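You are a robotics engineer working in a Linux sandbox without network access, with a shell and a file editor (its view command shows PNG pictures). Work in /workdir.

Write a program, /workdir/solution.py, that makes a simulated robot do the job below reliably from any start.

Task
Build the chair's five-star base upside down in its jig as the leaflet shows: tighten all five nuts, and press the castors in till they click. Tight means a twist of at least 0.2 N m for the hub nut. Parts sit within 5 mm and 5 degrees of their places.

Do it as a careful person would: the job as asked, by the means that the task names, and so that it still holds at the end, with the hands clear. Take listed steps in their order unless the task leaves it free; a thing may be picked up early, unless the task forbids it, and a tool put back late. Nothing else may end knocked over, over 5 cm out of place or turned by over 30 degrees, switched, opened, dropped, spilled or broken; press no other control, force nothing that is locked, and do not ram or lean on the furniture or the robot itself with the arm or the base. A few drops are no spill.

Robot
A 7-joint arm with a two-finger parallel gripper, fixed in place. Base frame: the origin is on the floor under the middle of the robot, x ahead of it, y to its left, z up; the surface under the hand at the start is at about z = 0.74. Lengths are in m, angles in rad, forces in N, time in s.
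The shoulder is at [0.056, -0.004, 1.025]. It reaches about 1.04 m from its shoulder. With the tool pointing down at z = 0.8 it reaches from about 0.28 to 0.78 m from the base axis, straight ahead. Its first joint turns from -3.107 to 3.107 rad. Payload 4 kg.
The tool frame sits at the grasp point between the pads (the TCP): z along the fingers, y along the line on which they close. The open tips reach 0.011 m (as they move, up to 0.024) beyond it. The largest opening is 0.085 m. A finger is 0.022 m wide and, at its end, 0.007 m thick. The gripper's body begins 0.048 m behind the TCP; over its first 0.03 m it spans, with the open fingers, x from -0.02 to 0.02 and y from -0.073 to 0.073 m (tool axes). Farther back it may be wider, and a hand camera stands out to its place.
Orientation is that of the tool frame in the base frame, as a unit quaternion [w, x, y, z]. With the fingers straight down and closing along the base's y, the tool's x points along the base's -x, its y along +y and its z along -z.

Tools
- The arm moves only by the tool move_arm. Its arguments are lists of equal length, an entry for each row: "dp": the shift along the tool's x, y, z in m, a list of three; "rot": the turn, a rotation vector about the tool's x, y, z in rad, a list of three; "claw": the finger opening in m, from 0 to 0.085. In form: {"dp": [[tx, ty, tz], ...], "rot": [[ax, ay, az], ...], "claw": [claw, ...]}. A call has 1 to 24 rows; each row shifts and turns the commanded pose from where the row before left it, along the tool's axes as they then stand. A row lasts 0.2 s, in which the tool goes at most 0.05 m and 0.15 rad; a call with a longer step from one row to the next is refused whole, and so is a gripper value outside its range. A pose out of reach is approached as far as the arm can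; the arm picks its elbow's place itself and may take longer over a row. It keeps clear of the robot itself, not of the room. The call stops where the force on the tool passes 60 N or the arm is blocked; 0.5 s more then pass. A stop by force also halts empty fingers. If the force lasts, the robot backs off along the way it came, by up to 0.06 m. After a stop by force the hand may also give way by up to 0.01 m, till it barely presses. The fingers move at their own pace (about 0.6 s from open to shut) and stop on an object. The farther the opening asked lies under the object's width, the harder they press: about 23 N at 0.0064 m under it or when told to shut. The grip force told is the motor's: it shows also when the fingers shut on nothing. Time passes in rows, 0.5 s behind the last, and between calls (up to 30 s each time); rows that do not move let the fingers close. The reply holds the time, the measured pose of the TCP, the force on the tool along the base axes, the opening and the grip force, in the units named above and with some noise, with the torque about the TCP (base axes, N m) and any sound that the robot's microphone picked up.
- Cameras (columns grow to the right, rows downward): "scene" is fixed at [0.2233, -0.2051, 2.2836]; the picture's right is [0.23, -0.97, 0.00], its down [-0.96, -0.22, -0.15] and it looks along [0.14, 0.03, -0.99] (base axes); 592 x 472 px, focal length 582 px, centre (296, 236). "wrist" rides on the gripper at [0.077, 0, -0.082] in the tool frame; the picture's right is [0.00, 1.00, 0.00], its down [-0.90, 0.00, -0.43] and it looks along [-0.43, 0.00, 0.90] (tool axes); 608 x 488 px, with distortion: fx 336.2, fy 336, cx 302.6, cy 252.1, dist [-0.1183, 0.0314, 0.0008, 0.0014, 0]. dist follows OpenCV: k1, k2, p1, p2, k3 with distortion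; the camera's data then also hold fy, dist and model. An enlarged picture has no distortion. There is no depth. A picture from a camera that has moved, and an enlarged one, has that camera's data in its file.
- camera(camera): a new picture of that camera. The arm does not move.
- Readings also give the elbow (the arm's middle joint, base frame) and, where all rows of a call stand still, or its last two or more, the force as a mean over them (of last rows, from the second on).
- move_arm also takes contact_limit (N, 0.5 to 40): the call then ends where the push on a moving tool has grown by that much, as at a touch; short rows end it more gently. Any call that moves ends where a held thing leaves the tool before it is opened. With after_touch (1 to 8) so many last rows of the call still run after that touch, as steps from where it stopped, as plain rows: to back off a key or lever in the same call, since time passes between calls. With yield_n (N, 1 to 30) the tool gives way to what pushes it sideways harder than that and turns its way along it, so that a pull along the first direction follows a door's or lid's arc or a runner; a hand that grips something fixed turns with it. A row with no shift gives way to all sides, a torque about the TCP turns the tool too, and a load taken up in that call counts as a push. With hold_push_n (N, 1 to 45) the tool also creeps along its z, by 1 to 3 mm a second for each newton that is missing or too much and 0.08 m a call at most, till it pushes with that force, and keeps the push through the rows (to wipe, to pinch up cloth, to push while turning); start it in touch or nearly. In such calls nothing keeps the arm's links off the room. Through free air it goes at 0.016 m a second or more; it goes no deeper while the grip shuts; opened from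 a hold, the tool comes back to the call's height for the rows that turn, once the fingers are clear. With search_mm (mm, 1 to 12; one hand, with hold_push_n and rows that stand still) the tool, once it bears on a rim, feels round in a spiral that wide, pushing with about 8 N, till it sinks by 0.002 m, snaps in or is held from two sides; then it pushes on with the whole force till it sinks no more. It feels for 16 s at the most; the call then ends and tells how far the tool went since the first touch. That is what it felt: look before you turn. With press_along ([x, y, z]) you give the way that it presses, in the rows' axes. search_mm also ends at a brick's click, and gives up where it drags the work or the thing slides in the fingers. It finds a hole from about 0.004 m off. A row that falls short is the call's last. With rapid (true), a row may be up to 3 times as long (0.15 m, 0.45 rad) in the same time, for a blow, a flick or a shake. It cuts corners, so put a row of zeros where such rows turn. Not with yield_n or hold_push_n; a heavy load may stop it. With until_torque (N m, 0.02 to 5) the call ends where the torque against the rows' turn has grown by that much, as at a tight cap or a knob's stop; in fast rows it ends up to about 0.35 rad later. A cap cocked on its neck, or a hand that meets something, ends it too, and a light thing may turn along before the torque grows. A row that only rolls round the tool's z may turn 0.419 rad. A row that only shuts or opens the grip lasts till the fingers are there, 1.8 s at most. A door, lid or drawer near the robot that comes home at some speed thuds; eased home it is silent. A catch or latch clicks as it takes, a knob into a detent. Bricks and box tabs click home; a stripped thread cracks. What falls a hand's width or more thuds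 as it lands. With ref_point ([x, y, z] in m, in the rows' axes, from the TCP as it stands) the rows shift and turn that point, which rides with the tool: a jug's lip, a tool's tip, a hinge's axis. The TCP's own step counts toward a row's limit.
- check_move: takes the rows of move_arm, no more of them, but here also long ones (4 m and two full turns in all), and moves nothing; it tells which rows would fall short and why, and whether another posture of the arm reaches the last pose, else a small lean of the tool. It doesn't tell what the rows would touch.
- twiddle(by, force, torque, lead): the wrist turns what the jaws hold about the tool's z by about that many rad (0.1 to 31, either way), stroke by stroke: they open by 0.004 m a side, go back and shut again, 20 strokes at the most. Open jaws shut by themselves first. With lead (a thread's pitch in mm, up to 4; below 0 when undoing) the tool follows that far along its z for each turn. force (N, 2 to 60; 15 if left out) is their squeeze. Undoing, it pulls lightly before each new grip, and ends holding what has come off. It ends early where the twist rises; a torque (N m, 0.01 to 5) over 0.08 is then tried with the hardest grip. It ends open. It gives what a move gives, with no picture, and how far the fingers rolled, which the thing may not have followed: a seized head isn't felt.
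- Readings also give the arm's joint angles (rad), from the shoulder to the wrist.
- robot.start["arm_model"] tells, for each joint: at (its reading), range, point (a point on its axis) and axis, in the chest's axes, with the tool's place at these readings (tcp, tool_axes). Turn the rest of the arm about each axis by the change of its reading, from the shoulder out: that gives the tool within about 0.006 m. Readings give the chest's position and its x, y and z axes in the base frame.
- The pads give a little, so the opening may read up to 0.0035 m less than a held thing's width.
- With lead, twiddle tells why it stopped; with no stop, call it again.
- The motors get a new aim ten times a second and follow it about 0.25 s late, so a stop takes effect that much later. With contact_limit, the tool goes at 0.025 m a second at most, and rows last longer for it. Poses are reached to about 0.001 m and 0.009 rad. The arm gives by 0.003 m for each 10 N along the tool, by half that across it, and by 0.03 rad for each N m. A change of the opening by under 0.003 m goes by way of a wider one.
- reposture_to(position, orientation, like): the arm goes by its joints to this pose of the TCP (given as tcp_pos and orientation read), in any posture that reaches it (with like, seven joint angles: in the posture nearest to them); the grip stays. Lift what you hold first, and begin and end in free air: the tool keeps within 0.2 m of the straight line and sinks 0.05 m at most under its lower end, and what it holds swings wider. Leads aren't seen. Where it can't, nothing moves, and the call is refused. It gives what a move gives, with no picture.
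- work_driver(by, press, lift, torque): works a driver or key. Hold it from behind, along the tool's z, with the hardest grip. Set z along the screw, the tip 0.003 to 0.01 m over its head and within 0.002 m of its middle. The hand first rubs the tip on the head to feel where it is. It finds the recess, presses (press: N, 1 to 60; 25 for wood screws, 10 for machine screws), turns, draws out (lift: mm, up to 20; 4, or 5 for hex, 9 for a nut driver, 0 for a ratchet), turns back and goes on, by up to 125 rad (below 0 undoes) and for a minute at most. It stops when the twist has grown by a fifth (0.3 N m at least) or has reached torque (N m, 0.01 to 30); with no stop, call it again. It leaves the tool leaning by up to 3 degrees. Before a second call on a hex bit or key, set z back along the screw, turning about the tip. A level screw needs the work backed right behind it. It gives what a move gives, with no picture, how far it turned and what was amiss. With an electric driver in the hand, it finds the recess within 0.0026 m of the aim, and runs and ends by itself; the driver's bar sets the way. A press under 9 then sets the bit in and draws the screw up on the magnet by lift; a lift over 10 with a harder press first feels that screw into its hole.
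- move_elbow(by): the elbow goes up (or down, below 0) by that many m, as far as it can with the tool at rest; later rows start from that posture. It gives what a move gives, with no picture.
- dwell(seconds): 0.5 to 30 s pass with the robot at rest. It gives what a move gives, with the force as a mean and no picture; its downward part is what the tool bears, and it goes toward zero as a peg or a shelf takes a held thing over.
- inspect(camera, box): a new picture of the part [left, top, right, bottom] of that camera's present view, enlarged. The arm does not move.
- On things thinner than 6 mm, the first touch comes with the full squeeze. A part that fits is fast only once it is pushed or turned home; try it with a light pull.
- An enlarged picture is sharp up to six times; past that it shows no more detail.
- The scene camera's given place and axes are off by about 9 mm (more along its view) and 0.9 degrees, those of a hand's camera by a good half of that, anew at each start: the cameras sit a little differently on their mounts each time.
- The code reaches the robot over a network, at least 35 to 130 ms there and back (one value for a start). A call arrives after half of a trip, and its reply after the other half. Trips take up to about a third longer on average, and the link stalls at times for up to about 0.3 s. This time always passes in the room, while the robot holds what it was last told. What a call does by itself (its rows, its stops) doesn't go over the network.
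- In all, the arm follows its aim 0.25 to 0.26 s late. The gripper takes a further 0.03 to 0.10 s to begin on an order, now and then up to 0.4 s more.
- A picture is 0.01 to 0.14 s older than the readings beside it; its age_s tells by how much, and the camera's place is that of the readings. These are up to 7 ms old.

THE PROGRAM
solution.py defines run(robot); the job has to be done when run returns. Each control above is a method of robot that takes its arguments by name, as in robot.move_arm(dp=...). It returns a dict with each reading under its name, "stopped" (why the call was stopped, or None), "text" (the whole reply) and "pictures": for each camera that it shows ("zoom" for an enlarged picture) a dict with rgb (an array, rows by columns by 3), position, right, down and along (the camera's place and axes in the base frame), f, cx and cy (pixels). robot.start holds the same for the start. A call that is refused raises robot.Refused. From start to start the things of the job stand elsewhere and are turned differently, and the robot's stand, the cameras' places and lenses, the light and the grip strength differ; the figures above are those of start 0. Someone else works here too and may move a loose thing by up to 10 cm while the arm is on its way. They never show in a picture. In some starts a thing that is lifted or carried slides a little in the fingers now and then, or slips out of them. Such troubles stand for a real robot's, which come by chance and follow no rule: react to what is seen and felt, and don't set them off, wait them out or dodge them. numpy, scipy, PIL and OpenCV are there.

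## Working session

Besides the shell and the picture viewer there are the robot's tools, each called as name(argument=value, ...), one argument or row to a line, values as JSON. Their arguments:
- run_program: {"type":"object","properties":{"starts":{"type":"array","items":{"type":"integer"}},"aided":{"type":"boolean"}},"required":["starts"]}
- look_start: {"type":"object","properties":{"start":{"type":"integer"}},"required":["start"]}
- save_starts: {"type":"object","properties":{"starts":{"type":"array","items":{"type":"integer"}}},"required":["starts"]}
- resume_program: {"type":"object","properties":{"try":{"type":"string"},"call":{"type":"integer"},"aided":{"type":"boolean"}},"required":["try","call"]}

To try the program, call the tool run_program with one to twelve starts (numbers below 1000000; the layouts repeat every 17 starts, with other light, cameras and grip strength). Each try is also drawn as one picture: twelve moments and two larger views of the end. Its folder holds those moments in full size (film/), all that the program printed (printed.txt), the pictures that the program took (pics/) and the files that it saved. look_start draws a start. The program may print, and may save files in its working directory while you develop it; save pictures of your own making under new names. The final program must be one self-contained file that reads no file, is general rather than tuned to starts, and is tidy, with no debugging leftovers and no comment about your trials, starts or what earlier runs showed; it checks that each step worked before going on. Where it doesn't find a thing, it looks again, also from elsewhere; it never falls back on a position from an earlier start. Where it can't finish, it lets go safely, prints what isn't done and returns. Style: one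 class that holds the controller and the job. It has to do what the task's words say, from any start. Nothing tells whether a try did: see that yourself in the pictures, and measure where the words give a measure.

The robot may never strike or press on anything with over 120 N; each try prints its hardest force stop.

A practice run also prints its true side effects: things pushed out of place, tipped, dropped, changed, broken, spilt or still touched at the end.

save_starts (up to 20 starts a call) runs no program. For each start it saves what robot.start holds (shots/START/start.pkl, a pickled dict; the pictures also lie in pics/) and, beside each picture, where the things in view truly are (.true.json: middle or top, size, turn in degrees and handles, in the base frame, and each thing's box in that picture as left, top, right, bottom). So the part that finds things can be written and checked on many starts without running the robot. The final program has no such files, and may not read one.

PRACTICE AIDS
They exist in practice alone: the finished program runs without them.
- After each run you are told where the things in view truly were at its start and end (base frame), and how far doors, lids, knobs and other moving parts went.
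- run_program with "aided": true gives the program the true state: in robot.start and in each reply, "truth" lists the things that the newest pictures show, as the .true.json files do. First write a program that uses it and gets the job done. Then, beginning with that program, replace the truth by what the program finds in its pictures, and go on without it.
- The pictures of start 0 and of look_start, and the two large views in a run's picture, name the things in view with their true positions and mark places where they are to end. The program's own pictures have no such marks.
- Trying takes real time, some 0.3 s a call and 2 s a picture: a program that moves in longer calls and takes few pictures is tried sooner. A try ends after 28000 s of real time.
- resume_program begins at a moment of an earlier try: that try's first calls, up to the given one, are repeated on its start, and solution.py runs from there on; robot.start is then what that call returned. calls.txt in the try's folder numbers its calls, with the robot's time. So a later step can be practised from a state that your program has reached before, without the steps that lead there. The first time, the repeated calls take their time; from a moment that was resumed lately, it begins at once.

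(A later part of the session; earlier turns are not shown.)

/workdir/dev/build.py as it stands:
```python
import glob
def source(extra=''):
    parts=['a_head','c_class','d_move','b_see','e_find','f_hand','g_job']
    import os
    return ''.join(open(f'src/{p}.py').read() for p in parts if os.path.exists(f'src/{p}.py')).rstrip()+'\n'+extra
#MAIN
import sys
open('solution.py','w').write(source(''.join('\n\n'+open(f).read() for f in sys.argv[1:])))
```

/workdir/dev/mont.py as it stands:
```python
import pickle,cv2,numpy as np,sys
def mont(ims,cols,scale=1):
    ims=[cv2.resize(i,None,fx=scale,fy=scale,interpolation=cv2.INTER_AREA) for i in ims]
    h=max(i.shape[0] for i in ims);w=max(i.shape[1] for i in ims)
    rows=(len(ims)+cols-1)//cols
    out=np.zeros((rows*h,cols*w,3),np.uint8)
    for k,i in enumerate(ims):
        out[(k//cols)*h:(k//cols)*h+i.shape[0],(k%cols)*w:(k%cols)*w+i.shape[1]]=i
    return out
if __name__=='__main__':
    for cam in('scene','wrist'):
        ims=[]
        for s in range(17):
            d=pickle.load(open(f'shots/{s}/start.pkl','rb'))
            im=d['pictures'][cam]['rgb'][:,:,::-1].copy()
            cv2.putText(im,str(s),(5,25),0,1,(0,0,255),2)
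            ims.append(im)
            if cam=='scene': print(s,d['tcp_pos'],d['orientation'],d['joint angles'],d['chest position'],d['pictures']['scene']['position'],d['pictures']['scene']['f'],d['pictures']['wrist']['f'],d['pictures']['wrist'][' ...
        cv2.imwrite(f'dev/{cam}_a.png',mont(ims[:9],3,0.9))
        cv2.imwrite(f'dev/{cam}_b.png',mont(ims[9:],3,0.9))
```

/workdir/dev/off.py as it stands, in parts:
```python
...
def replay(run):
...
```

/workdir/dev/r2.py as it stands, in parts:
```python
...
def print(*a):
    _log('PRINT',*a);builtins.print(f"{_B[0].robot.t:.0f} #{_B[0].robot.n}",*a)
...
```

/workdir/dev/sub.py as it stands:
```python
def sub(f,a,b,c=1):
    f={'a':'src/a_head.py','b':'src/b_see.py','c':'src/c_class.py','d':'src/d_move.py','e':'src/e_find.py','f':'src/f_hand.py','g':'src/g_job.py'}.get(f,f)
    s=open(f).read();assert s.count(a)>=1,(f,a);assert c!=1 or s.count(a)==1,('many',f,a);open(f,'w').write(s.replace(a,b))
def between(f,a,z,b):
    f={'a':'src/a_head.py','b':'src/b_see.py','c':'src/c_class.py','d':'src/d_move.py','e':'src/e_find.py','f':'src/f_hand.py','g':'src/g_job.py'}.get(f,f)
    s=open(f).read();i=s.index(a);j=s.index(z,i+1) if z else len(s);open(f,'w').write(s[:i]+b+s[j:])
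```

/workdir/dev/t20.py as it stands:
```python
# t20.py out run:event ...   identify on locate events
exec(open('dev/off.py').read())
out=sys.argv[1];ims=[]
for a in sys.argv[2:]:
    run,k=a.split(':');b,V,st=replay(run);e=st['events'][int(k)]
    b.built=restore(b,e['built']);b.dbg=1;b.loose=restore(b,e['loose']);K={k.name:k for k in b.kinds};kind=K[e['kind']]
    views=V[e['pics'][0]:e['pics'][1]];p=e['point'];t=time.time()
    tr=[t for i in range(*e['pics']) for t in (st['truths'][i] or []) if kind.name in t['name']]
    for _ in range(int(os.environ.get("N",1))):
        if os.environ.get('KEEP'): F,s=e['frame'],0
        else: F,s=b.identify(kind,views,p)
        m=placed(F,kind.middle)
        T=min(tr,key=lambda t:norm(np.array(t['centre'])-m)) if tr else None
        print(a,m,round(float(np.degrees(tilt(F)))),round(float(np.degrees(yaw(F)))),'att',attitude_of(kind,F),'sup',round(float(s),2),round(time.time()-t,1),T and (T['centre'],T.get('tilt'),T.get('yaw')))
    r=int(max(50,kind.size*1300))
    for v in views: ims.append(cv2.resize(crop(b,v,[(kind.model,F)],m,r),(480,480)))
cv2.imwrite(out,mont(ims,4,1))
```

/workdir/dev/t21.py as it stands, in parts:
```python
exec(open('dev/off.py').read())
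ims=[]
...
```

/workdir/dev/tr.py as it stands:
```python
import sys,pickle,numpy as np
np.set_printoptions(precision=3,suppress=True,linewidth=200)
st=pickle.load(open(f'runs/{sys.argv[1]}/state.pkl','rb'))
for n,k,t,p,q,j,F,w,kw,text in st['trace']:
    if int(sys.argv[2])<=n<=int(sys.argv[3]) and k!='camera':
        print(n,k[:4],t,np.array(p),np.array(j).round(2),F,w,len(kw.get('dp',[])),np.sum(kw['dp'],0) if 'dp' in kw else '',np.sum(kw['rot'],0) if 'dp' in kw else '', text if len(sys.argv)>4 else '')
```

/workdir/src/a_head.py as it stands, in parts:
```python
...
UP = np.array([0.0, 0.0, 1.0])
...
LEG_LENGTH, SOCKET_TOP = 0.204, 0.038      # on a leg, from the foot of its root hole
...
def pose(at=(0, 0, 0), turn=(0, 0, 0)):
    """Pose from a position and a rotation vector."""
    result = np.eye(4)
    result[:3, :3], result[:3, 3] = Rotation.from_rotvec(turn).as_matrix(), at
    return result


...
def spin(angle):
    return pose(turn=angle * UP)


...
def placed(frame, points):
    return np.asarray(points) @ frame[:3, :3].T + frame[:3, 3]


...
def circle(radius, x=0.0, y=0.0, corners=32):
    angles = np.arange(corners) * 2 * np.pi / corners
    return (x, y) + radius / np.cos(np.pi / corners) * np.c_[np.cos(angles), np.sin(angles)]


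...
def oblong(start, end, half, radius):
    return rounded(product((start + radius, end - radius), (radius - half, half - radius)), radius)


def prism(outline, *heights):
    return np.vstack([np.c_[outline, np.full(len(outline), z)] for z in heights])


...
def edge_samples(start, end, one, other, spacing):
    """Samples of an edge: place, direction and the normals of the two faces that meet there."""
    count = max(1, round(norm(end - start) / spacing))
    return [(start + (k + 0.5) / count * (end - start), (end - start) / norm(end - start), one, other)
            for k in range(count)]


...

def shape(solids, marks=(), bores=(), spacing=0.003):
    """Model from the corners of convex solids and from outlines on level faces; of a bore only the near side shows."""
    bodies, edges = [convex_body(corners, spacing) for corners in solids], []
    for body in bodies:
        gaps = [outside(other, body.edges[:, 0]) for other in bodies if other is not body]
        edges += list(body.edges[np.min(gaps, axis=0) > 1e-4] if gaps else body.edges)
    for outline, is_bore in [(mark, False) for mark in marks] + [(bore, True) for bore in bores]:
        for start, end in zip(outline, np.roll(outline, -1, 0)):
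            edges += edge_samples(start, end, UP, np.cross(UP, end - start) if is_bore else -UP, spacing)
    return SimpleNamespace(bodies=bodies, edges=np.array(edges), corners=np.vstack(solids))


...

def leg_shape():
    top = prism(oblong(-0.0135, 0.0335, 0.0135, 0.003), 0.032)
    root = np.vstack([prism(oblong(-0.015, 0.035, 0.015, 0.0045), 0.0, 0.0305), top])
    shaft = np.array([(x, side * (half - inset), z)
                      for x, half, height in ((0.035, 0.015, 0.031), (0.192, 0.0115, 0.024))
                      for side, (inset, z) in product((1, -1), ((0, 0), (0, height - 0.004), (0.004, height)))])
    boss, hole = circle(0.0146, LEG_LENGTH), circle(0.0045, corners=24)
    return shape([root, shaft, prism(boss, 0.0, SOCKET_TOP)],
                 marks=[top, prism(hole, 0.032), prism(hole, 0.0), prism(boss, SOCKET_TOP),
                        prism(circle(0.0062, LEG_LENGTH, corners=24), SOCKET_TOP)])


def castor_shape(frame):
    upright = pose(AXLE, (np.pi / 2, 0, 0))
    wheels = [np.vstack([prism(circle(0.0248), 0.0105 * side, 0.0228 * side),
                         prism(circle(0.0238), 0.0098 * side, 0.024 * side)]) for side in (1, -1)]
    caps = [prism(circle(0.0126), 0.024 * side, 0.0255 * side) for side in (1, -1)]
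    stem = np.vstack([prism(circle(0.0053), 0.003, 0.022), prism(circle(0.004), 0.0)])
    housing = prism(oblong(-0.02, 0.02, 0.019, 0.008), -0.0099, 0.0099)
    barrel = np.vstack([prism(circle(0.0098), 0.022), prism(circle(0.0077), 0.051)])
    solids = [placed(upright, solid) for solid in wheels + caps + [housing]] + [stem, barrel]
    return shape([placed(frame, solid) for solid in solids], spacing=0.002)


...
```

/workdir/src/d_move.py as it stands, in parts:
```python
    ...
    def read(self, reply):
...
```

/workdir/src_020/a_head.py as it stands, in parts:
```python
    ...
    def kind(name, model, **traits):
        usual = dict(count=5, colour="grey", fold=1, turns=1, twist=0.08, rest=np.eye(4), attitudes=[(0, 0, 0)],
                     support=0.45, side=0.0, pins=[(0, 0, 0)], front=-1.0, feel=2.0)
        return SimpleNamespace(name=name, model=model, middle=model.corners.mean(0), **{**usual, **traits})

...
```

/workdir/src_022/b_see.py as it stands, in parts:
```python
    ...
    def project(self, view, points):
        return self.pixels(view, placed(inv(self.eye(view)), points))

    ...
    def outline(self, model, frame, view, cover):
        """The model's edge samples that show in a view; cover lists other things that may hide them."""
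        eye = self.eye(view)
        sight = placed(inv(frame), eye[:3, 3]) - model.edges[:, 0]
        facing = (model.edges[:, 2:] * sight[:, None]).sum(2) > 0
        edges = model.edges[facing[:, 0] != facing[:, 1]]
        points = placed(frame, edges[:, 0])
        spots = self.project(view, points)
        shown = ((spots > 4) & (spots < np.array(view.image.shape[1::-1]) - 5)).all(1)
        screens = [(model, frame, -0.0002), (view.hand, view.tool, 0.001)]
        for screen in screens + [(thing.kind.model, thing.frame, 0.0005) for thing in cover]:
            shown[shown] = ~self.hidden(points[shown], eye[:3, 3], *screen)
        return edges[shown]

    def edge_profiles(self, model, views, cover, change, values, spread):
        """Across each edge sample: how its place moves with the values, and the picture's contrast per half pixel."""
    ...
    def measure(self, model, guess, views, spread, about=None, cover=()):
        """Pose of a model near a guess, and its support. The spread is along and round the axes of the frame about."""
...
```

View /tmp/a.png

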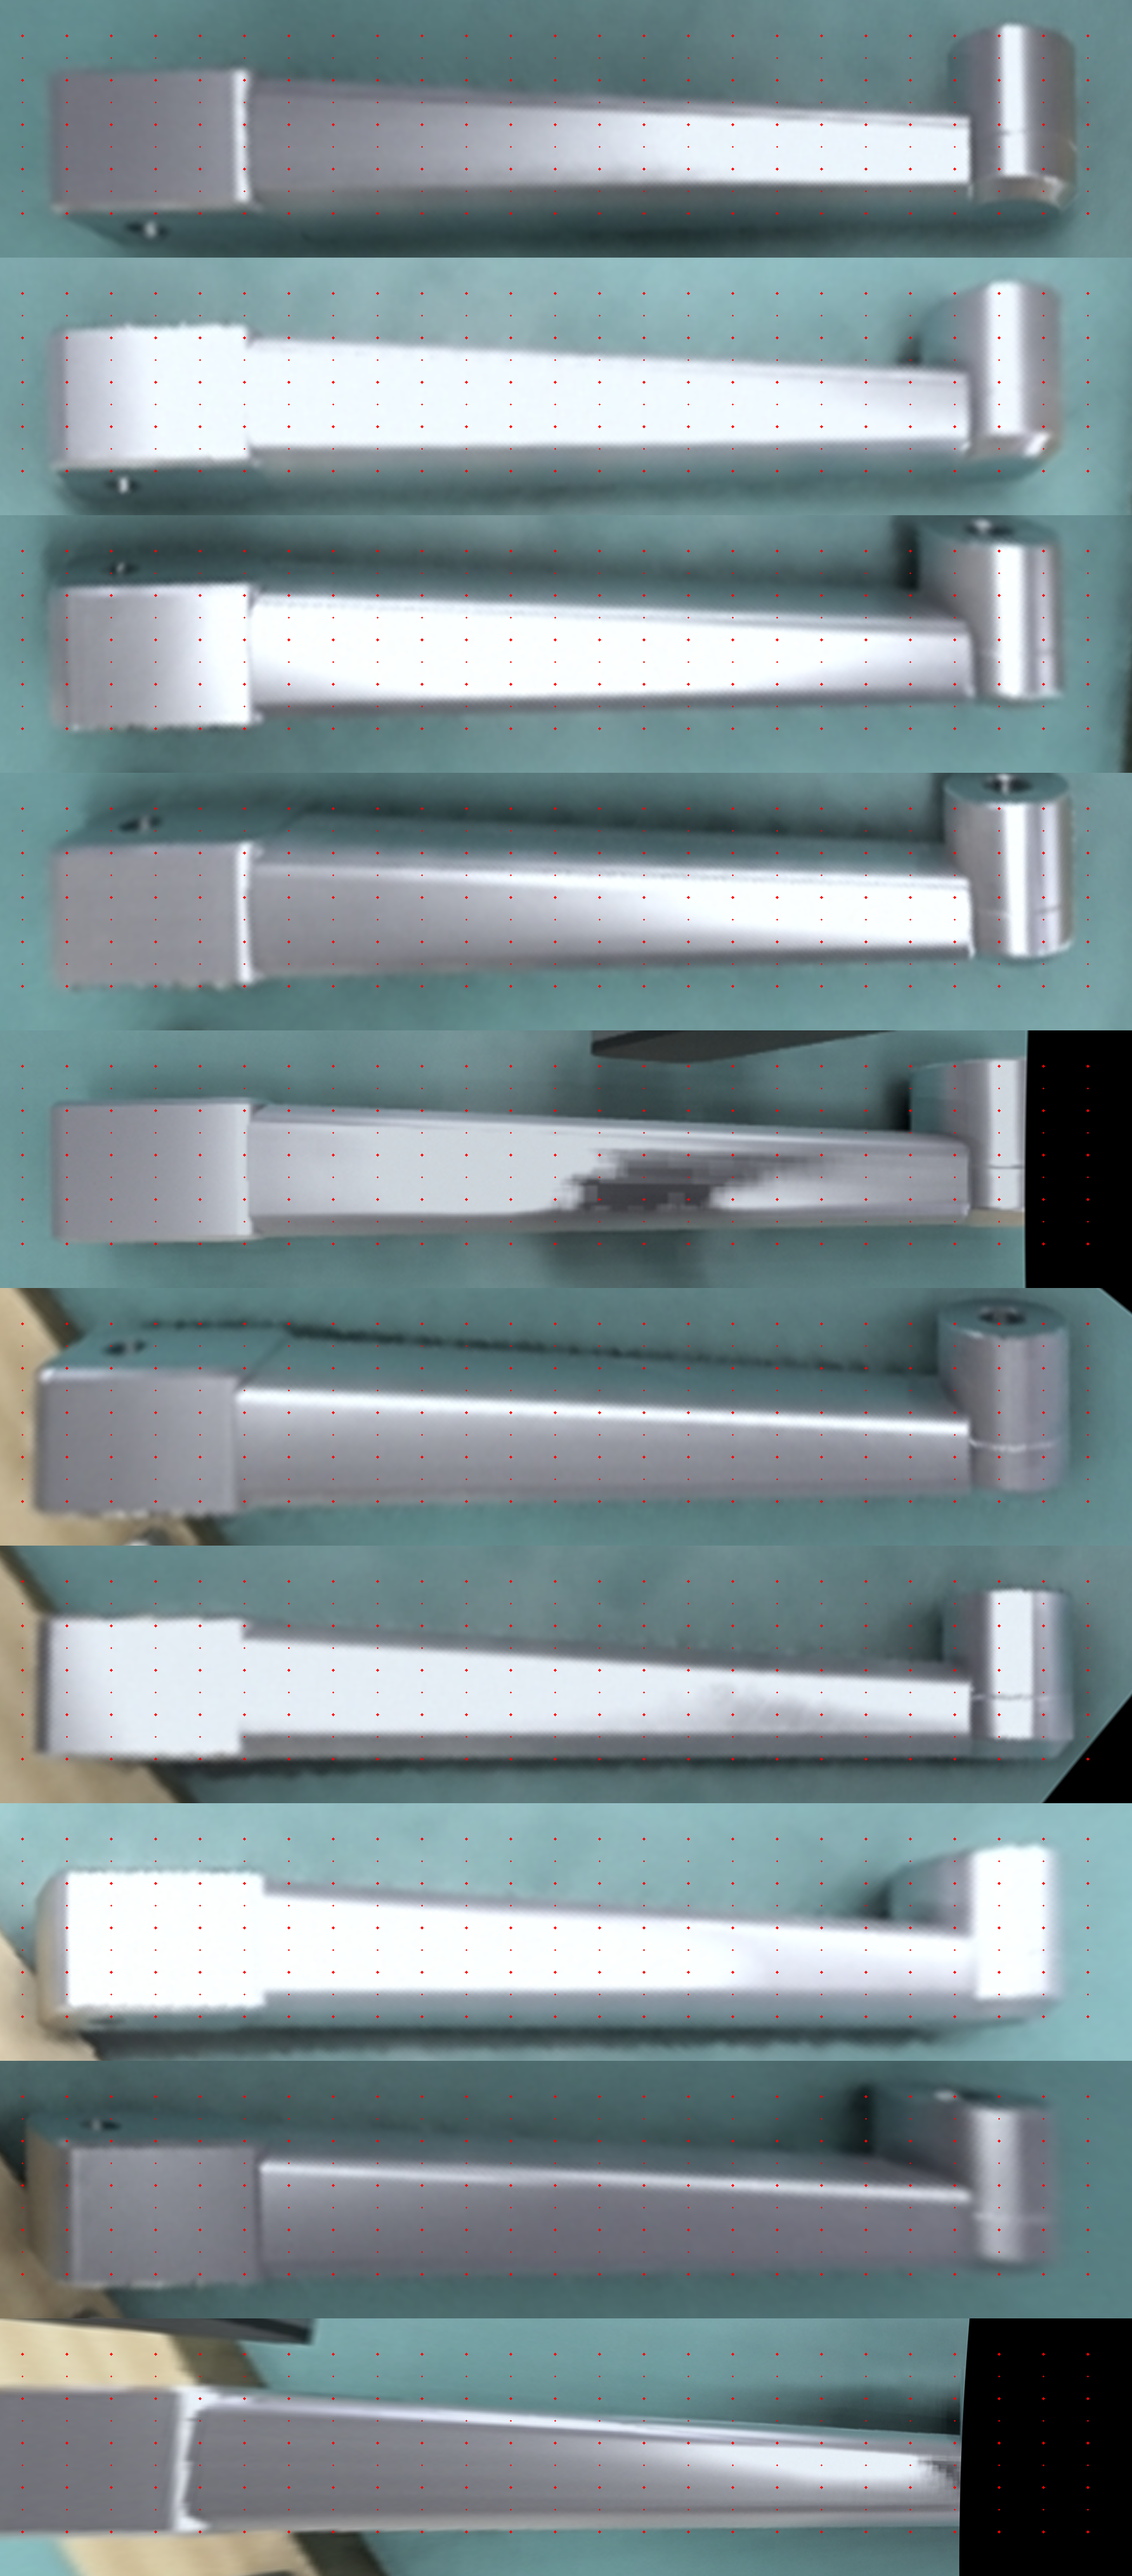

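```bash
cd /workdir && export OMP_NUM_THREADS=1 OPENBLAS_NUM_THREADS=1; python3 - <<'EOF'
exec(open('dev/sub.py').read())
between('a','def leg_shape():','def castor_shape','''def leg_shape():
    top = prism(oblong(-0.0135, 0.0335, 0.0135, 0.003), 0.032)
    root = np.vstack([prism(oblong(-0.015, 0.035, 0.015, 0.0045), 0.0, 0.0305), top])
    ends = ((0.035, 0.015, 0.031), (0.192, 0.0115, 0.0235))
    shaft = np.array([(x, side * (half - inset), z) for (x, half, height), side in product(ends, (1, -1))
                      for inset, z in ((0.004, 0), (0, 0.004), (0, height - 0.004), (0.004, height))])
    boss, hole = circle(0.0146, LEG_LENGTH), circle(0.0045, corners=24)
    model = shape([root, shaft, np.vstack([prism(circle(0.012, LEG_LENGTH), 0.0), prism(boss, 0.003, SOCKET_TOP)])],
                  marks=[top, prism(hole, 0.032), prism(hole, 0.0), prism(boss, SOCKET_TOP),
                         prism(circle(0.0062, LEG_LENGTH, corners=24), SOCKET_TOP)])
    creases = [sample for k, side in ((1, 1), (2, 1), (5, -1), (6, -1))
               for sample in edge_samples(shaft[k], shaft[k + 8], (0, side, 1.1), (0, -side, 1.1), 0.003)]
    model.edges = np.vstack([model.edges, creases])
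    return model


''')
EOF
(N=2 python3 dev/t20.py /tmp/a.png 023_start2:1 023_start3:2 023_start3:5 > /tmp/o1 &  N=1 python3 dev/t20.py /tmp/b.png 023_start2:0 023_start2:3 023_start2:12 023_start2:13 023_start3:6 023_start3:1 >/tmp/o2; wait); cat /tmp/o1 /tmp/o2
```

```text
[(2, 0.44, 243), (3, 0.39, 163), (3, 0.37, 119)]
023_start2:1 [0.555  0.3523 0.7555] 90 122 att 2 sup 0.44 17.2 ([0.555, 0.352, 0.755], 90, 122.0)
[(2, 0.43, 241), (4, 0.44, 145), (4, 0.4, 103)]
023_start2:1 [0.5551 0.3523 0.7555] 90 122 att 2 sup 0.43 40.5 ([0.555, 0.352, 0.755], 90, 122.0)
[(2, 0.48, 329), (3, 0.38, 152), (0, 0.38, 122)]
023_start3:2 [0.6869 0.0635 0.7549] 90 -169 att 2 sup 0.48 21.8 ([0.687, 0.064, 0.755], 90, -168.0)
[(2, 0.48, 326), (3, 0.41, 202), (0, 0.38, 117)]
023_start3:2 [0.6868 0.0635 0.7549] 90 -169 att 2 sup 0.48 38.1 ([0.687, 0.064, 0.755], 90, -168.0)
[(3, 0.58, 493), (3, 0.57, 485), (2, 0.48, 314)]
023_start3:5 [0.7115 0.1016 0.7596] 88 91 att 3 sup 0.58 22.8 ([0.712, 0.103, 0.761], 90, 89.0)
[(3, 0.57, 489), (3, 0.57, 487), (2, 0.44, 239)]
023_start3:5 [0.7115 0.1016 0.7596] 88 91 att 3 sup 0.57 44.4 ([0.712, 0.103, 0.761], 90, 89.0)
[(0, 0.7, 577), (0, 0.7, 574), (2, 0.39, 160)]
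023_start2:0 [0.5712 0.2842 0.7595] 2 97 att 0 sup 0.7 22.3 ([0.571, 0.284, 0.759], 0, 97.0)
[(2, 0.48, 312), (3, 0.38, 148), (4, 0.43, 135)]
023_start2:3 [0.5531 0.3509 0.757 ] 97 122 att 2 sup 0.48 24.0 ([0.555, 0.352, 0.755], 90, 122.0)
[(4, 0.22, -88), (4, 0.21, -93), (4, 0.21, -100)]
023_start2:12 [0.4975 0.4995 0.7595] 176 -56 att 4 sup 0.22 21.9 ([0.445, 0.578, 0.755], 90, -56.0)
[(3, 0.46, 260), (3, 0.37, 120), (4, 0.41, 110)]
023_start2:13 [0.4491 0.5898 0.7555] 90 -53 att 3 sup 0.46 21.2 ([0.445, 0.578, 0.755], 90, -56.0)
[(1, 0.65, 512), (1, 0.36, 87), (1, 0.28, -32)]
023_start3:6 [0.65   0.0876 0.8571] 90 -149 att 1 sup 0.65 21.6 ([0.65, 0.088, 0.857], 90, -106.0)
[(0, 0.73, 643), (0, 0.73, 638), (3, 0.42, 211)]
023_start3:1 [0.691  0.2038 0.7589] 0 92 att 0 sup 0.73 22.6 ([0.691, 0.205, 0.759], 0, 92.0)
```

```bash
cd /workdir && export OMP_NUM_THREADS=1 OPENBLAS_NUM_THREADS=1; cat > dev/t22.py <<'EOF'
# fit from truth, colour samples by strength
exec(open('dev/off.py').read())
ims=[]
def marks(b,v,kind,F,r):
    e=b.outline(kind.model,F,v,[]);sl,c=b.edge_profiles(kind.model,[v],[],lambda x:(F,b.correction),np.zeros(1),np.zeros(1))
    k=c.shape[1]//2;pk=(c>=np.roll(c,1,1))&(c>=np.roll(c,-1,1));s=np.where(pk,c**2/(c**2+25),0)[:,k-2:k+3].max(1)
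    z=4;im=cv2.resize(np.ascontiguousarray(v.rgb[:,:,::-1]),None,fx=z,fy=z,interpolation=cv2.INTER_CUBIC)
    U=(b.project(v,placed(F,e[:,0]))+.5)*z
    for u,q in zip(U,s): cv2.circle(im,tuple(u.astype(int)),2,(0,int(255*q),int(255*(1-q))),-1)
    lo=np.maximum(U.min(0)-30,0).astype(int);n=int((U.max(0)-U.min(0)).max()+60)
    return cv2.resize(np.pad(im,((0,n),(0,n),(0,0)))[lo[1]:lo[1]+n,lo[0]:lo[0]+n],(640,640),interpolation=cv2.INTER_AREA)
for a in sys.argv[1:]:
    run,k,att=a.split(':');b,V,st=replay(run);e=st['events'][int(k)];kind=b.leg
    views=V[e['pics'][0]:e['pics'][1]];tr=[t for i in range(*e['pics']) for t in (st['truths'][i] or []) if kind.name in t['name']]
    T=min(tr,key=lambda t:norm(np.array(t['centre'])-placed(e['frame'],kind.middle)))
    F=pose(T['centre'],np.radians(T['yaw'])*UP)@pose(turn=kind.attitudes[int(att)][0])@pose(-kind.middle)
    F,s=b.measure(kind.model,F,views,(.003,.003,0,0,0,.03),pose(placed(F,kind.middle)));print(a,s,placed(F,kind.middle),T['centre'])
    ims+=[marks(b,v,kind,F,0) for v in views[:3]]
cv2.imwrite('/tmp/a.png',mont(ims,3,1))
EOF
python3 dev/t22.py 023_start2:1:2 023_start2:13:3
```

```text
023_start2:1:2 0.4545591 [0.5553 0.3524 0.755 ] [0.555, 0.352, 0.755]
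023_start2:13:3 0.35073906 [0.4477 0.5797 0.755 ] [0.445, 0.578, 0.755]
```

View /tmp/a.png

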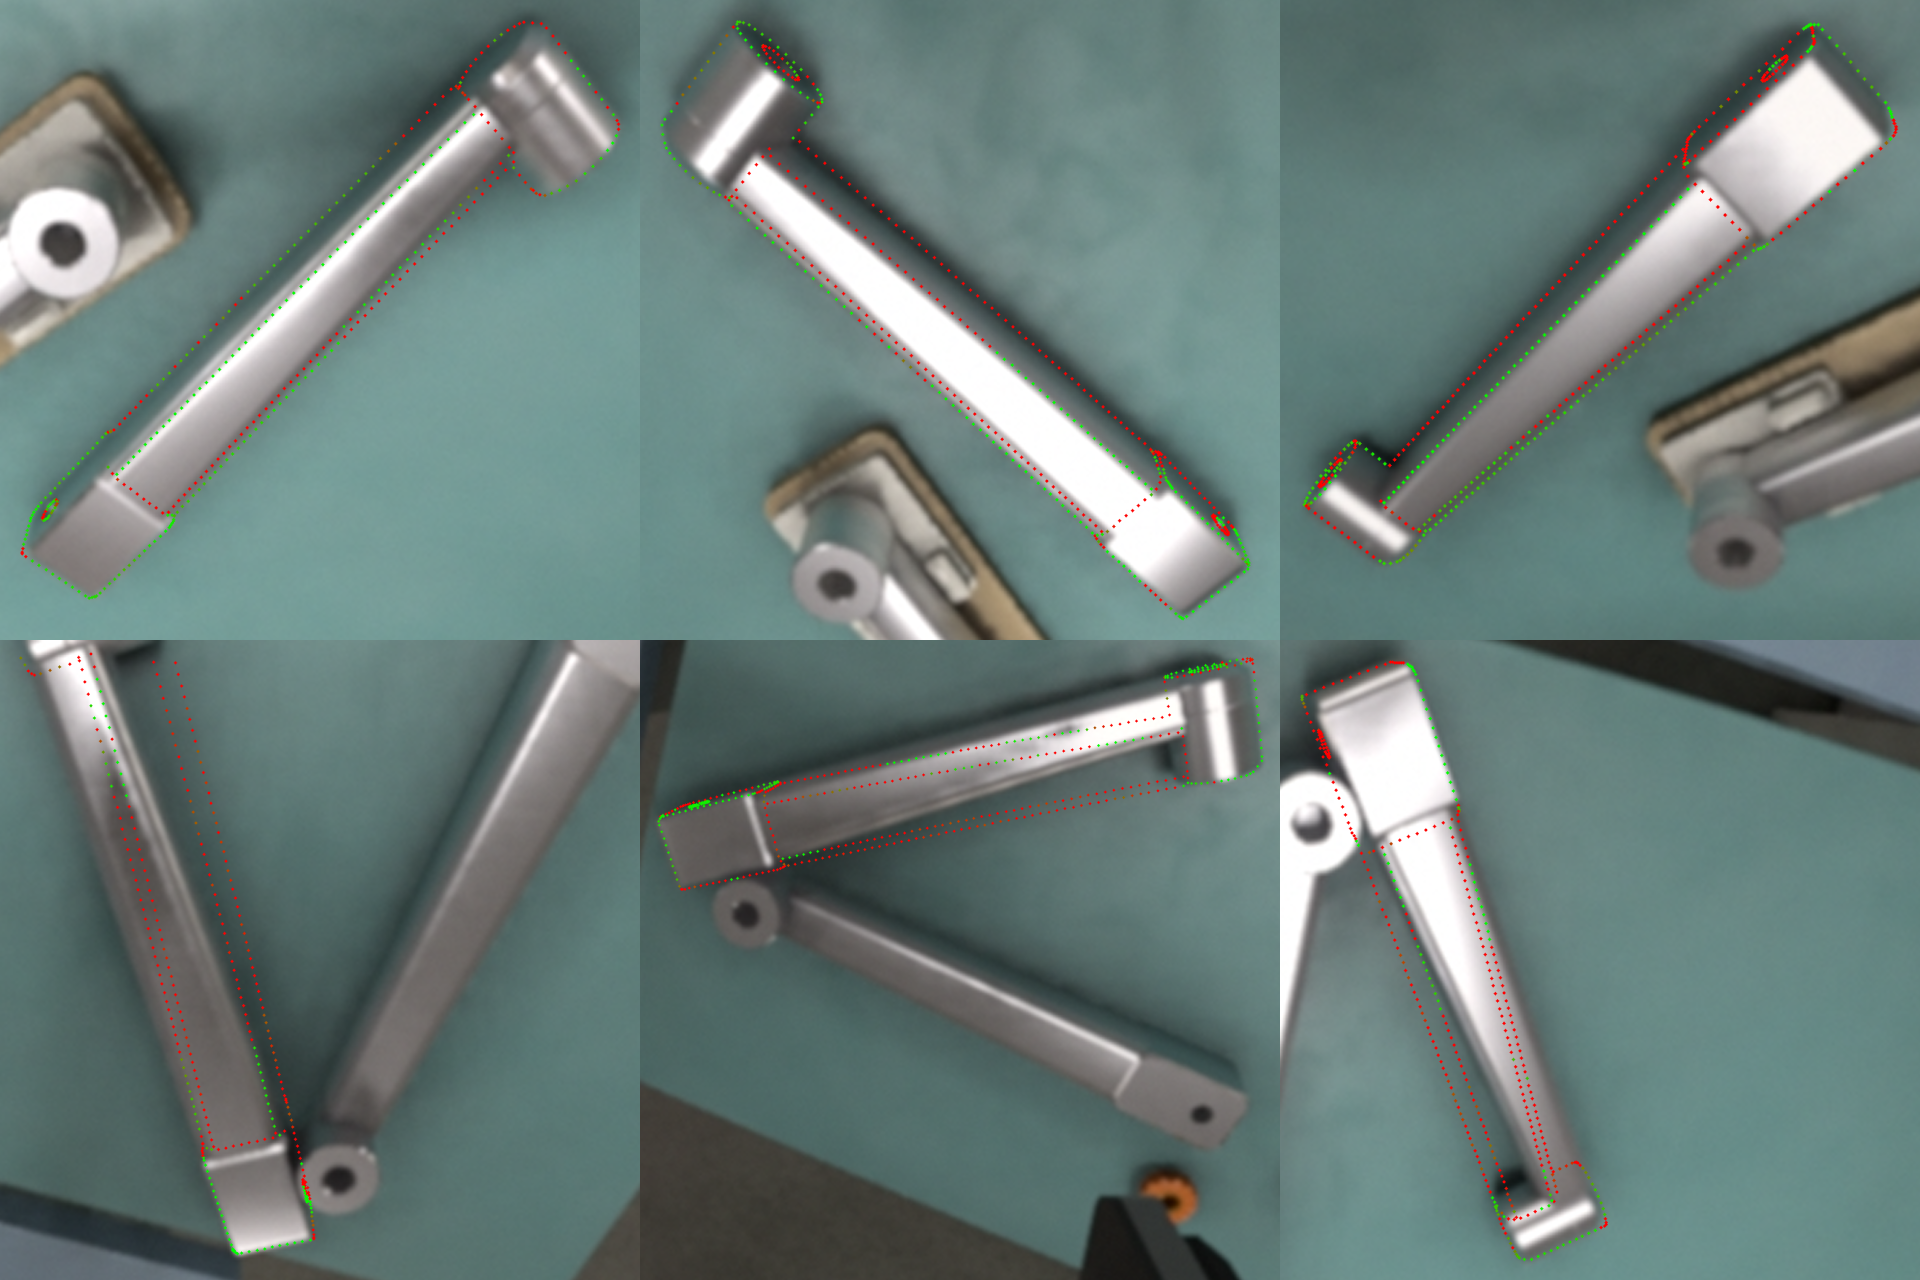

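```bash
cd /workdir && export OMP_NUM_THREADS=1 OPENBLAS_NUM_THREADS=1; python3 - <<'EOF'
exec(open('dev/sub.py').read())
between('a','def leg_shape():','def castor_shape','''def leg_shape():
    top = prism(oblong(-0.0135, 0.0335, 0.0135, 0.003), 0.032)
    root = np.vstack([prism(oblong(-0.015, 0.035, 0.015, 0.0045), 0.0, 0.0305), top])
    shaft = np.array([(x, side * (half - inset), z)
                      for x, half, height in ((0.035, 0.015, 0.031), (0.192, 0.0115, 0.0235)) for side in (1, -1)
                      for inset, z in ((0.004, 0), (0, 0.004), (0, height - 0.004), (0.004, height))])
    boss, hole = circle(0.0146, LEG_LENGTH), circle(0.0045, corners=24)
    return shape([root, shaft, np.vstack([prism(circle(0.012, LEG_LENGTH), 0.0), prism(boss, 0.003, SOCKET_TOP)])],
                 marks=[top, prism(hole, 0.032), prism(hole, 0.0), prism(boss, SOCKET_TOP),
                        prism(circle(0.0062, LEG_LENGTH, corners=24), SOCKET_TOP)], shiny=True)


''')
sub('a','bores=(), spacing=0.003):','bores=(), spacing=0.003, shiny=False):')
sub('a','corners=np.vstack(solids))','corners=np.vstack(solids), shiny=shiny)')
sub('b','''        facing = (model.edges[:, 2:] * sight[:, None]).sum(2) > 0
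        edges = model.edges[facing[:, 0] != facing[:, 1]]
''','''        cosines = (model.edges[:, 2:] * sight[:, None]).sum(2)
        facing = cosines > 0
        keep = facing[:, 0] != facing[:, 1]
        if model.shiny and MODE:
            bright = facing & ((2 * cosines[..., None] * model.edges[:, 2:] - sight[:, None]) @ frame[2, :3] > LEV*norm(sight,axis=1)[:,None])
            keep = (bright[:, 0] != bright[:, 1]) | keep & (MODE == 1)
        edges = model.edges[keep]
''')
EOF
cat > dev/t23.py <<'EOF'
# supports of all lookalikes from truth
exec(open('dev/off.py').read())
cases=[]
for a in sys.argv[1:]:
    run,k=a.split(':');b,V,st=replay(run);e=st['events'][int(k)];kind=b.leg
    views=V[e['pics'][0]:e['pics'][1]];tr=[t for i in range(*e['pics']) for t in (st['truths'][i] or []) if kind.name in t['name']]
    T=min(tr,key=lambda t:norm(np.array(t['centre'])-placed(e['frame'],kind.middle)));cases.append((a,b,views,T,e))
for MODE,LEV in ((0,0),(1,0),(2,0),(2,-.3),(2,.3)):
  print('MODE',MODE,LEV)
  for a,b,views,T,e in cases:
    kind=b.leg;out=[]
    for end in (0,np.pi):
      for roll in range(4):
        base=pose(T['centre'],np.radians(T['yaw'])*UP) if T['centre'][2]<.8 else e['frame']@pose(kind.middle)
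        F=base@spin(end)@pose(turn=(roll*np.pi/2,0,0))@pose(-kind.middle)
        F,s=b.measure(kind.model,F,views,(.004,.004,.004,.15,.03,.03),F@pose(kind.middle));n=sum(len(b.outline(kind.model,F,v,[])) for v in views)
        out.append(f'{s:.2f}/{n:4d}')
    print(a,T['tilt'],' '.join(out))
EOF
(python3 dev/t23.py 023_start2:1 023_start2:13 023_start3:2 >/tmp/o1 & python3 dev/t23.py 023_start3:5 023_start3:6 023_start3:1 > /tmp/o2; wait); cat /tmp/o1 /tmp/o2
```

```text
MODE 0 0
023_start2:1 90 0.41/1492 0.47/1378 0.36/1060 0.38/1373 0.34/1498 0.37/1337 0.38/1051 0.35/1335
023_start2:13 90 0.38/1404 0.47/1340 0.35/ 979 0.42/1220 0.36/1413 0.37/1188 0.41/ 988 0.36/1176
023_start3:2 90 0.41/1511 0.55/1377 0.42/1064 0.36/1376 0.36/1494 0.34/1368 0.37/1069 0.37/1352
MODE 1 0
023_start2:1 90 0.42/2227 0.49/2138 0.42/1691 0.36/2140 0.33/2231 0.36/2089 0.38/1697 0.36/2076
023_start2:13 90 0.38/2115 0.45/1954 0.44/1547 0.39/1943 0.32/2086 0.33/1916 0.34/1610 0.36/2019
023_start3:2 90 0.39/2203 0.52/2130 0.37/1685 0.36/2124 0.31/2228 0.31/2076 0.37/1678 0.35/2125
MODE 2 0
023_start2:1 90 0.44/1386 0.53/ 859 0.50/ 915 0.39/ 867 0.35/1387 0.39/ 839 0.38/ 922 0.41/ 844
023_start2:13 90 0.36/1307 0.57/ 812 0.53/ 869 0.44/ 776 0.32/1287 0.29/ 805 0.39/ 871 0.41/ 801
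023_start3:2 90 0.42/1371 0.60/ 861 0.54/ 924 0.33/ 868 0.31/1390 0.39/ 846 0.33/ 860 0.42/ 867
MODE 2 -0.3
023_start2:1 90 0.45/1375 0.56/ 853 0.50/ 911 0.41/ 841 0.35/1372 0.37/ 868 0.37/ 931 0.42/ 878
023_start2:13 90 0.36/1297 0.56/ 821 0.52/ 866 0.39/ 817 0.32/1283 0.38/ 846 0.39/ 874 0.40/ 844
023_start3:2 90 0.41/1376 0.58/ 860 0.52/ 926 0.38/ 862 0.30/1376 0.35/ 877 0.41/ 924 0.41/ 869
MODE 2 0.3
023_start2:1 90 0.47/1374 0.60/ 822 0.53/ 901 0.42/ 798 0.34/1378 0.34/ 797 0.40/ 922 0.44/ 818
023_start2:13 90 0.45/1298 0.63/ 793 0.52/ 850 0.45/ 791 0.33/1281 0.30/ 797 0.36/ 859 0.39/ 793
023_start3:2 90 0.43/1382 0.64/ 846 0.58/ 922 0.45/ 847 0.32/1381 0.28/ 847 0.33/ 915 0.40/ 841
MODE 0 0
023_start3:5 90 0.39/1466 0.40/1329 0.47/1057 0.61/1383 0.34/1518 0.37/1324 0.41/1056 0.37/1289
023_start3:6 90 0.69/1223 0.42/1290 0.45/1395 0.41/1291 0.37/1241 0.29/1320 0.33/1308 0.31/1316
023_start3:1 0 0.72/1500 0.43/1350 0.49/1033 0.41/1349 0.36/1501 0.32/1323 0.38/1057 0.31/1287
MODE 1 0
023_start3:5 90 0.38/2147 0.40/1978 0.38/1670 0.50/2100 0.28/2161 0.34/2068 0.35/1707 0.28/1993
023_start3:6 90 0.64/1443 0.37/1523 0.43/1590 0.41/1517 0.36/1503 0.27/1535 0.30/1576 0.32/1567
023_start3:1 0 0.67/2225 0.39/2073 0.46/1641 0.41/2139 0.34/2220 0.33/2104 0.40/1663 0.33/2025
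MODE 2 0
023_start3:5 90 0.34/1375 0.38/ 860 0.38/ 902 0.40/ 854 0.27/1371 0.37/ 844 0.30/ 920 0.25/ 838
023_start3:6 90 0.53/ 253 0.29/ 249 0.51/ 258 0.33/ 255 0.37/ 296 0.33/ 277 0.33/ 305 0.32/ 286
023_start3:1 0 0.76/1390 0.43/ 862 0.49/ 915 0.46/ 862 0.36/1373 0.35/ 790 0.44/ 922 0.35/ 839
MODE 2 -0.3
023_start3:5 90 0.33/1386 0.35/ 861 0.36/ 905 0.49/ 856 0.29/1372 0.40/ 868 0.34/ 932 0.35/ 878
023_start3:6 90 0.56/ 284 0.33/ 262 0.45/ 283 0.31/ 274 0.38/ 342 0.39/ 319 0.37/ 349 0.32/ 328
023_start3:1 0 0.72/1388 0.40/ 847 0.51/ 918 0.46/ 845 0.39/1369 0.42/ 856 0.46/ 910 0.34/ 855
MODE 2 0.3
023_start3:5 90 0.35/1366 0.42/ 813 0.45/ 895 0.57/ 823 0.30/1361 0.35/ 823 0.36/ 919 0.30/ 820
023_start3:6 90 0.50/ 215 0.27/ 204 0.45/ 226 0.34/ 199 0.35/ 262 0.33/ 253 0.34/ 275 0.31/ 253
023_start3:1 0 0.81/1377 0.48/ 823 0.51/ 905 0.56/ 831 0.37/1376 0.34/ 824 0.39/ 911 0.39/ 826
```

```bash
cd /workdir && export OMP_NUM_THREADS=1 OPENBLAS_NUM_THREADS=1; python3 - <<'EOF'
exec(open('dev/sub.py').read())
sub('a','bores=(), spacing=0.003, shiny=False):','bores=(), spacing=0.003):')
sub('a','corners=np.vstack(solids), shiny=shiny)','corners=np.vstack(solids))')
sub('a','SOCKET_TOP)], shiny=True)','SOCKET_TOP)])')
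between('b','        cosines = (model','        points = placed(frame, edges[:, 0])','''        facing = (model.edges[:, 2:] * sight[:, None]).sum(2) > 0
        edges = model.edges[facing[:, 0] != facing[:, 1]]
''')
EOF
python3 dev/tr.py 023_start3 182 192; python3 - <<'EOF'
exec(open('dev/off.py').read())
b,V,st=replay('023_start3');c=st['calls']
ii=[i for i,n in enumerate(c) if 183<=n<=193];print(ii,[c[i] for i in ii])
for i in ii: print([ (t['centre'],t['tilt'],t['yaw']) for t in st['truths'][i] or [] if 'leg' in t['name'] and t['centre'][1]<.25])
cv2.imwrite('/tmp/a.png',mont([V[i].rgb[:,:,::-1] for i in ii[:3]],3,1))
EOF
```

```text
182 move 383.6 [0.606 0.123 1.095] [ 0.28  0.49 -0.15  1.1   0.34  1.43  2.  ] [0.2, 0.4, 0.3] 0.0853 15 [-0.001 -0.035  0.   ] [-0.201 -0.029 -1.499] 
184 move 407.0 [0.606 0.123 1.095] [ 0.28  0.49 -0.15  1.1   0.34  1.43  2.  ] [0.5, -0.3, 0.1] 0.0418 1 [0. 0. 0.] [0. 0. 0.] 
185 move 411.0 [0.61  0.102 1.031] [0.34 0.96 0.23 0.45 0.06 2.05 0.58] [-0.9, 0.3, 0.6] 0.0418 24 [-0.005  0.006  0.09 ] [ 0.958 -0.251  2.583] 
186 move 411.8 [0.609 0.102 1.03 ] [0.34 0.96 0.23 0.45 0.05 2.05 0.56] [-0.3, 0.3, -0.2] 0.0418 23 [ 0.092 -0.019  0.07 ] [ 1.111 -0.338  1.993] 
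187 move 417.6 [0.613 0.067 0.93 ] [-0.22  0.44 -0.42  1.94  0.58  0.25  2.4 ] [-0.6, 0.2, -0.9] 0.0426 24 [ 0.017 -0.018  0.1  ] [-1.111  0.155 -2.055] 
188 move 419.4 [0.614 0.058 0.906] [-0.82  0.84 -1.14  1.86  0.9   0.46  2.94] [0.0, -0.4, -0.3] 0.0426 6 [ 0.013 -0.012  0.019] [-0.278  0.039 -0.514] 
190 move 420.7 [0.597 0.043 0.939] [-0.95  0.9  -1.38  1.86  1.01  0.63  2.86] [0.0, -0.3, -0.7] 0.0426 3 [-0.    0.   -0.04] [ 0. -0.  0.] 
191 move 421.8 [0.597 0.043 0.939] [-0.95  0.9  -1.38  1.86  1.    0.63  2.86] [0.3, 0.6, -0.1] 0.0854 1 [0. 0. 0.] [0. 0. 0.] 
192 move 423.3 [0.597 0.044 0.939] [-0.92  0.78 -1.22  1.87  0.77  0.51  3.05] [0.2, -0.6, -1.0] 0.0854 0   
[43, 44] [183, 189]
[([0.654, 0.084, 0.857], 90, 30.0)]
[([0.762, 0.176, 0.759], 0, 40.0)]
```

View /tmp/a.png

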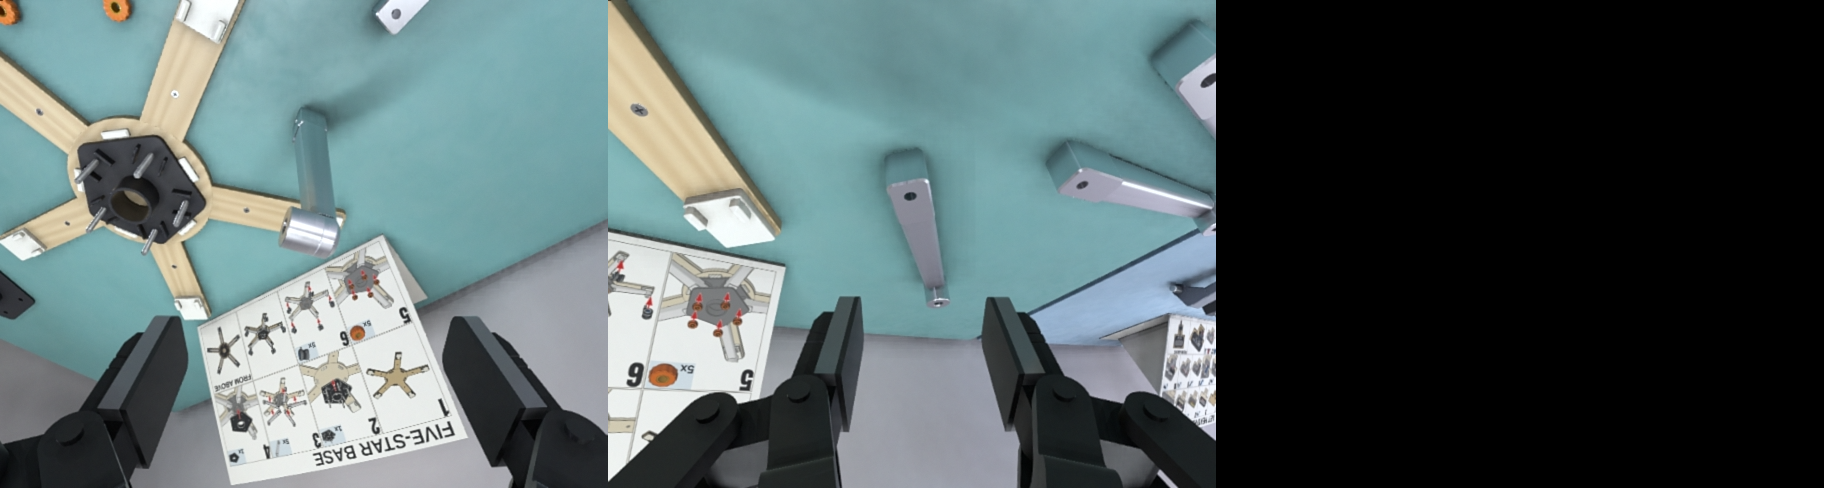

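```bash
cd /workdir && export OMP_NUM_THREADS=1 OPENBLAS_NUM_THREADS=1; python3 dev/tr.py 023_start3 185 186 t | cut -c1-900; cat dev/t17.py
```

```text
185 move 411.0 [0.61  0.102 1.031] [0.34 0.96 0.23 0.45 0.06 2.05 0.58] [-0.9, 0.3, 0.6] 0.0418 24 [-0.005  0.006  0.09 ] [ 0.958 -0.251  2.583] t: 411.0
tcp_pos: [0.6101, 0.1019, 1.0307]
orientation: [0.089, 0.916, 0.353, -0.17]
force: [-0.9, 0.3, 0.6]
wrist_torque: [0.0, 0.02, 0.02]
width: 0.0418
grip_force: 0.0
joint angles: [0.34, 0.956, 0.23, 0.454, 0.056, 2.047, 0.578]
elbow: [0.3868, 0.1109, 1.2639]
out of reach, approached as far as the arm can: row 16 (row 16: joint 6 at its end (1 is at the shoulder); short by 0.004 m and 0.105 rad)
joints allow a turn about the tool's z of: [3.665, -2.443]
chest position: [-0.0001, -0.0001, 1.0248]
chest axes: [[1.0, 0.0, 0.0], [0.0, 1.0, 0.0], [0.0, 0.0, 1.0]]
186 move 411.8 [0.609 0.102 1.03 ] [0.34 0.96 0.23 0.45 0.05 2.05 0.56] [-0.3, 0.3, -0.2] 0.0418 23 [ 0.092 -0.019  0.07 ] [ 1.111 -0.338  1.993] t: 411.8
tcp_pos: [0.6092, 0.1023, 1.0303]
orientation: [0.088, 0.919, 0.344, -0.171]
force: [-0.3, 0.3, -0.2]
wrist_torque: [0.01, 0.01, 0.02]
width: 0.0418
grip_force: 0.0
joint angles: [0.339, 0.96, 0.232, 0.45, 0.049, 2.054, 0.559]
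elbow: [0.3891, 0.1093, 1.2655]
out of reach, approached as far as the arm can: row 1 (row 1: joint 6 at its end (1 is at the shoulder); short by 0.004 m and 0.105 rad)
joints allow a turn about the tool's z of: [3.665, -2.618]
chest position: [-0.0001, -0.0001, 1.0248]
chest axes: [[1.0, 0.0, 0.0], [0.0, 1.0, 0.0], [0.0, 0.0, 1.0]]
exec(open('dev/t16.py').read().split('#MAIN')[0])
import copy
name=sys.argv[1];N=int(sys.argv[2]);atts=[int(a) for a in sys.argv[3].split(',')];rng=np.random.default_rng(int(os.environ.get('S',0)))
B={}
for n in (1,2,6):
    b=setup(n);kind=getattr(b,name)
    for k in b.kinds:
        ts=[t for t in b.loose if t.kind is k]
        for t in ts[:2] if k is kind else ts:
            if k is kind and k.count==1: break
            p,s=b.open_seats(k)[0];b.forget(t);b.count_as_built(k,s,p)
        if k is kind: break
    B[n]=b
res=[]
for i in range(N):
    n=(1,2,6)[i%3];b=B[n];kind=getattr(b,name);built,loose=list(b.built),list(b.loose)
    old=[t for t in b.loose if t.kind is kind][0];b.forget(old);H=b.relief(b.things(),0.002);a=atts[i//3%len(atts)];seat=b.open_seats(kind)[0][1]
    while 1:
        u=rng.random();m=middle_of(old)*(1-u)+placed(seat,kind.middle)*u+rng.normal(0,.06,3)
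        F=pose(m,rng.uniform(0,6.28)*UP)@pose(turn=kind.attitudes[a][0])@pose(-kind.middle);F=raised(F,b.table-placed(F,kind.model.corners)[:,2].min())
        if headroom(H,F,kind.skin)>-1e-4 and b.inland(placed(F,kind.skin)).min()>0: break
    t=thing_of(kind,F);b.loose.insert(0,t);t0=time.time();m=middle_of(t)
    r=sim(b,t,os.environ.get('V'));res.append(r);print(n,'att',a,m[:2].round(3),'yaw',round(float(np.arctan2(F[1,2],F[0,2]) if kind is b.castor else np.arctan2(F[1,0],F[0,0])),2),'->',r,'' if r else f'stuck att {attitude_of(kind,t.frame)} at {middle_of(t).round(3)}',f'{time.time()-t0:.0f}s',flush=True)
    b.built,b.loose=built,loose
print(name,res)
```

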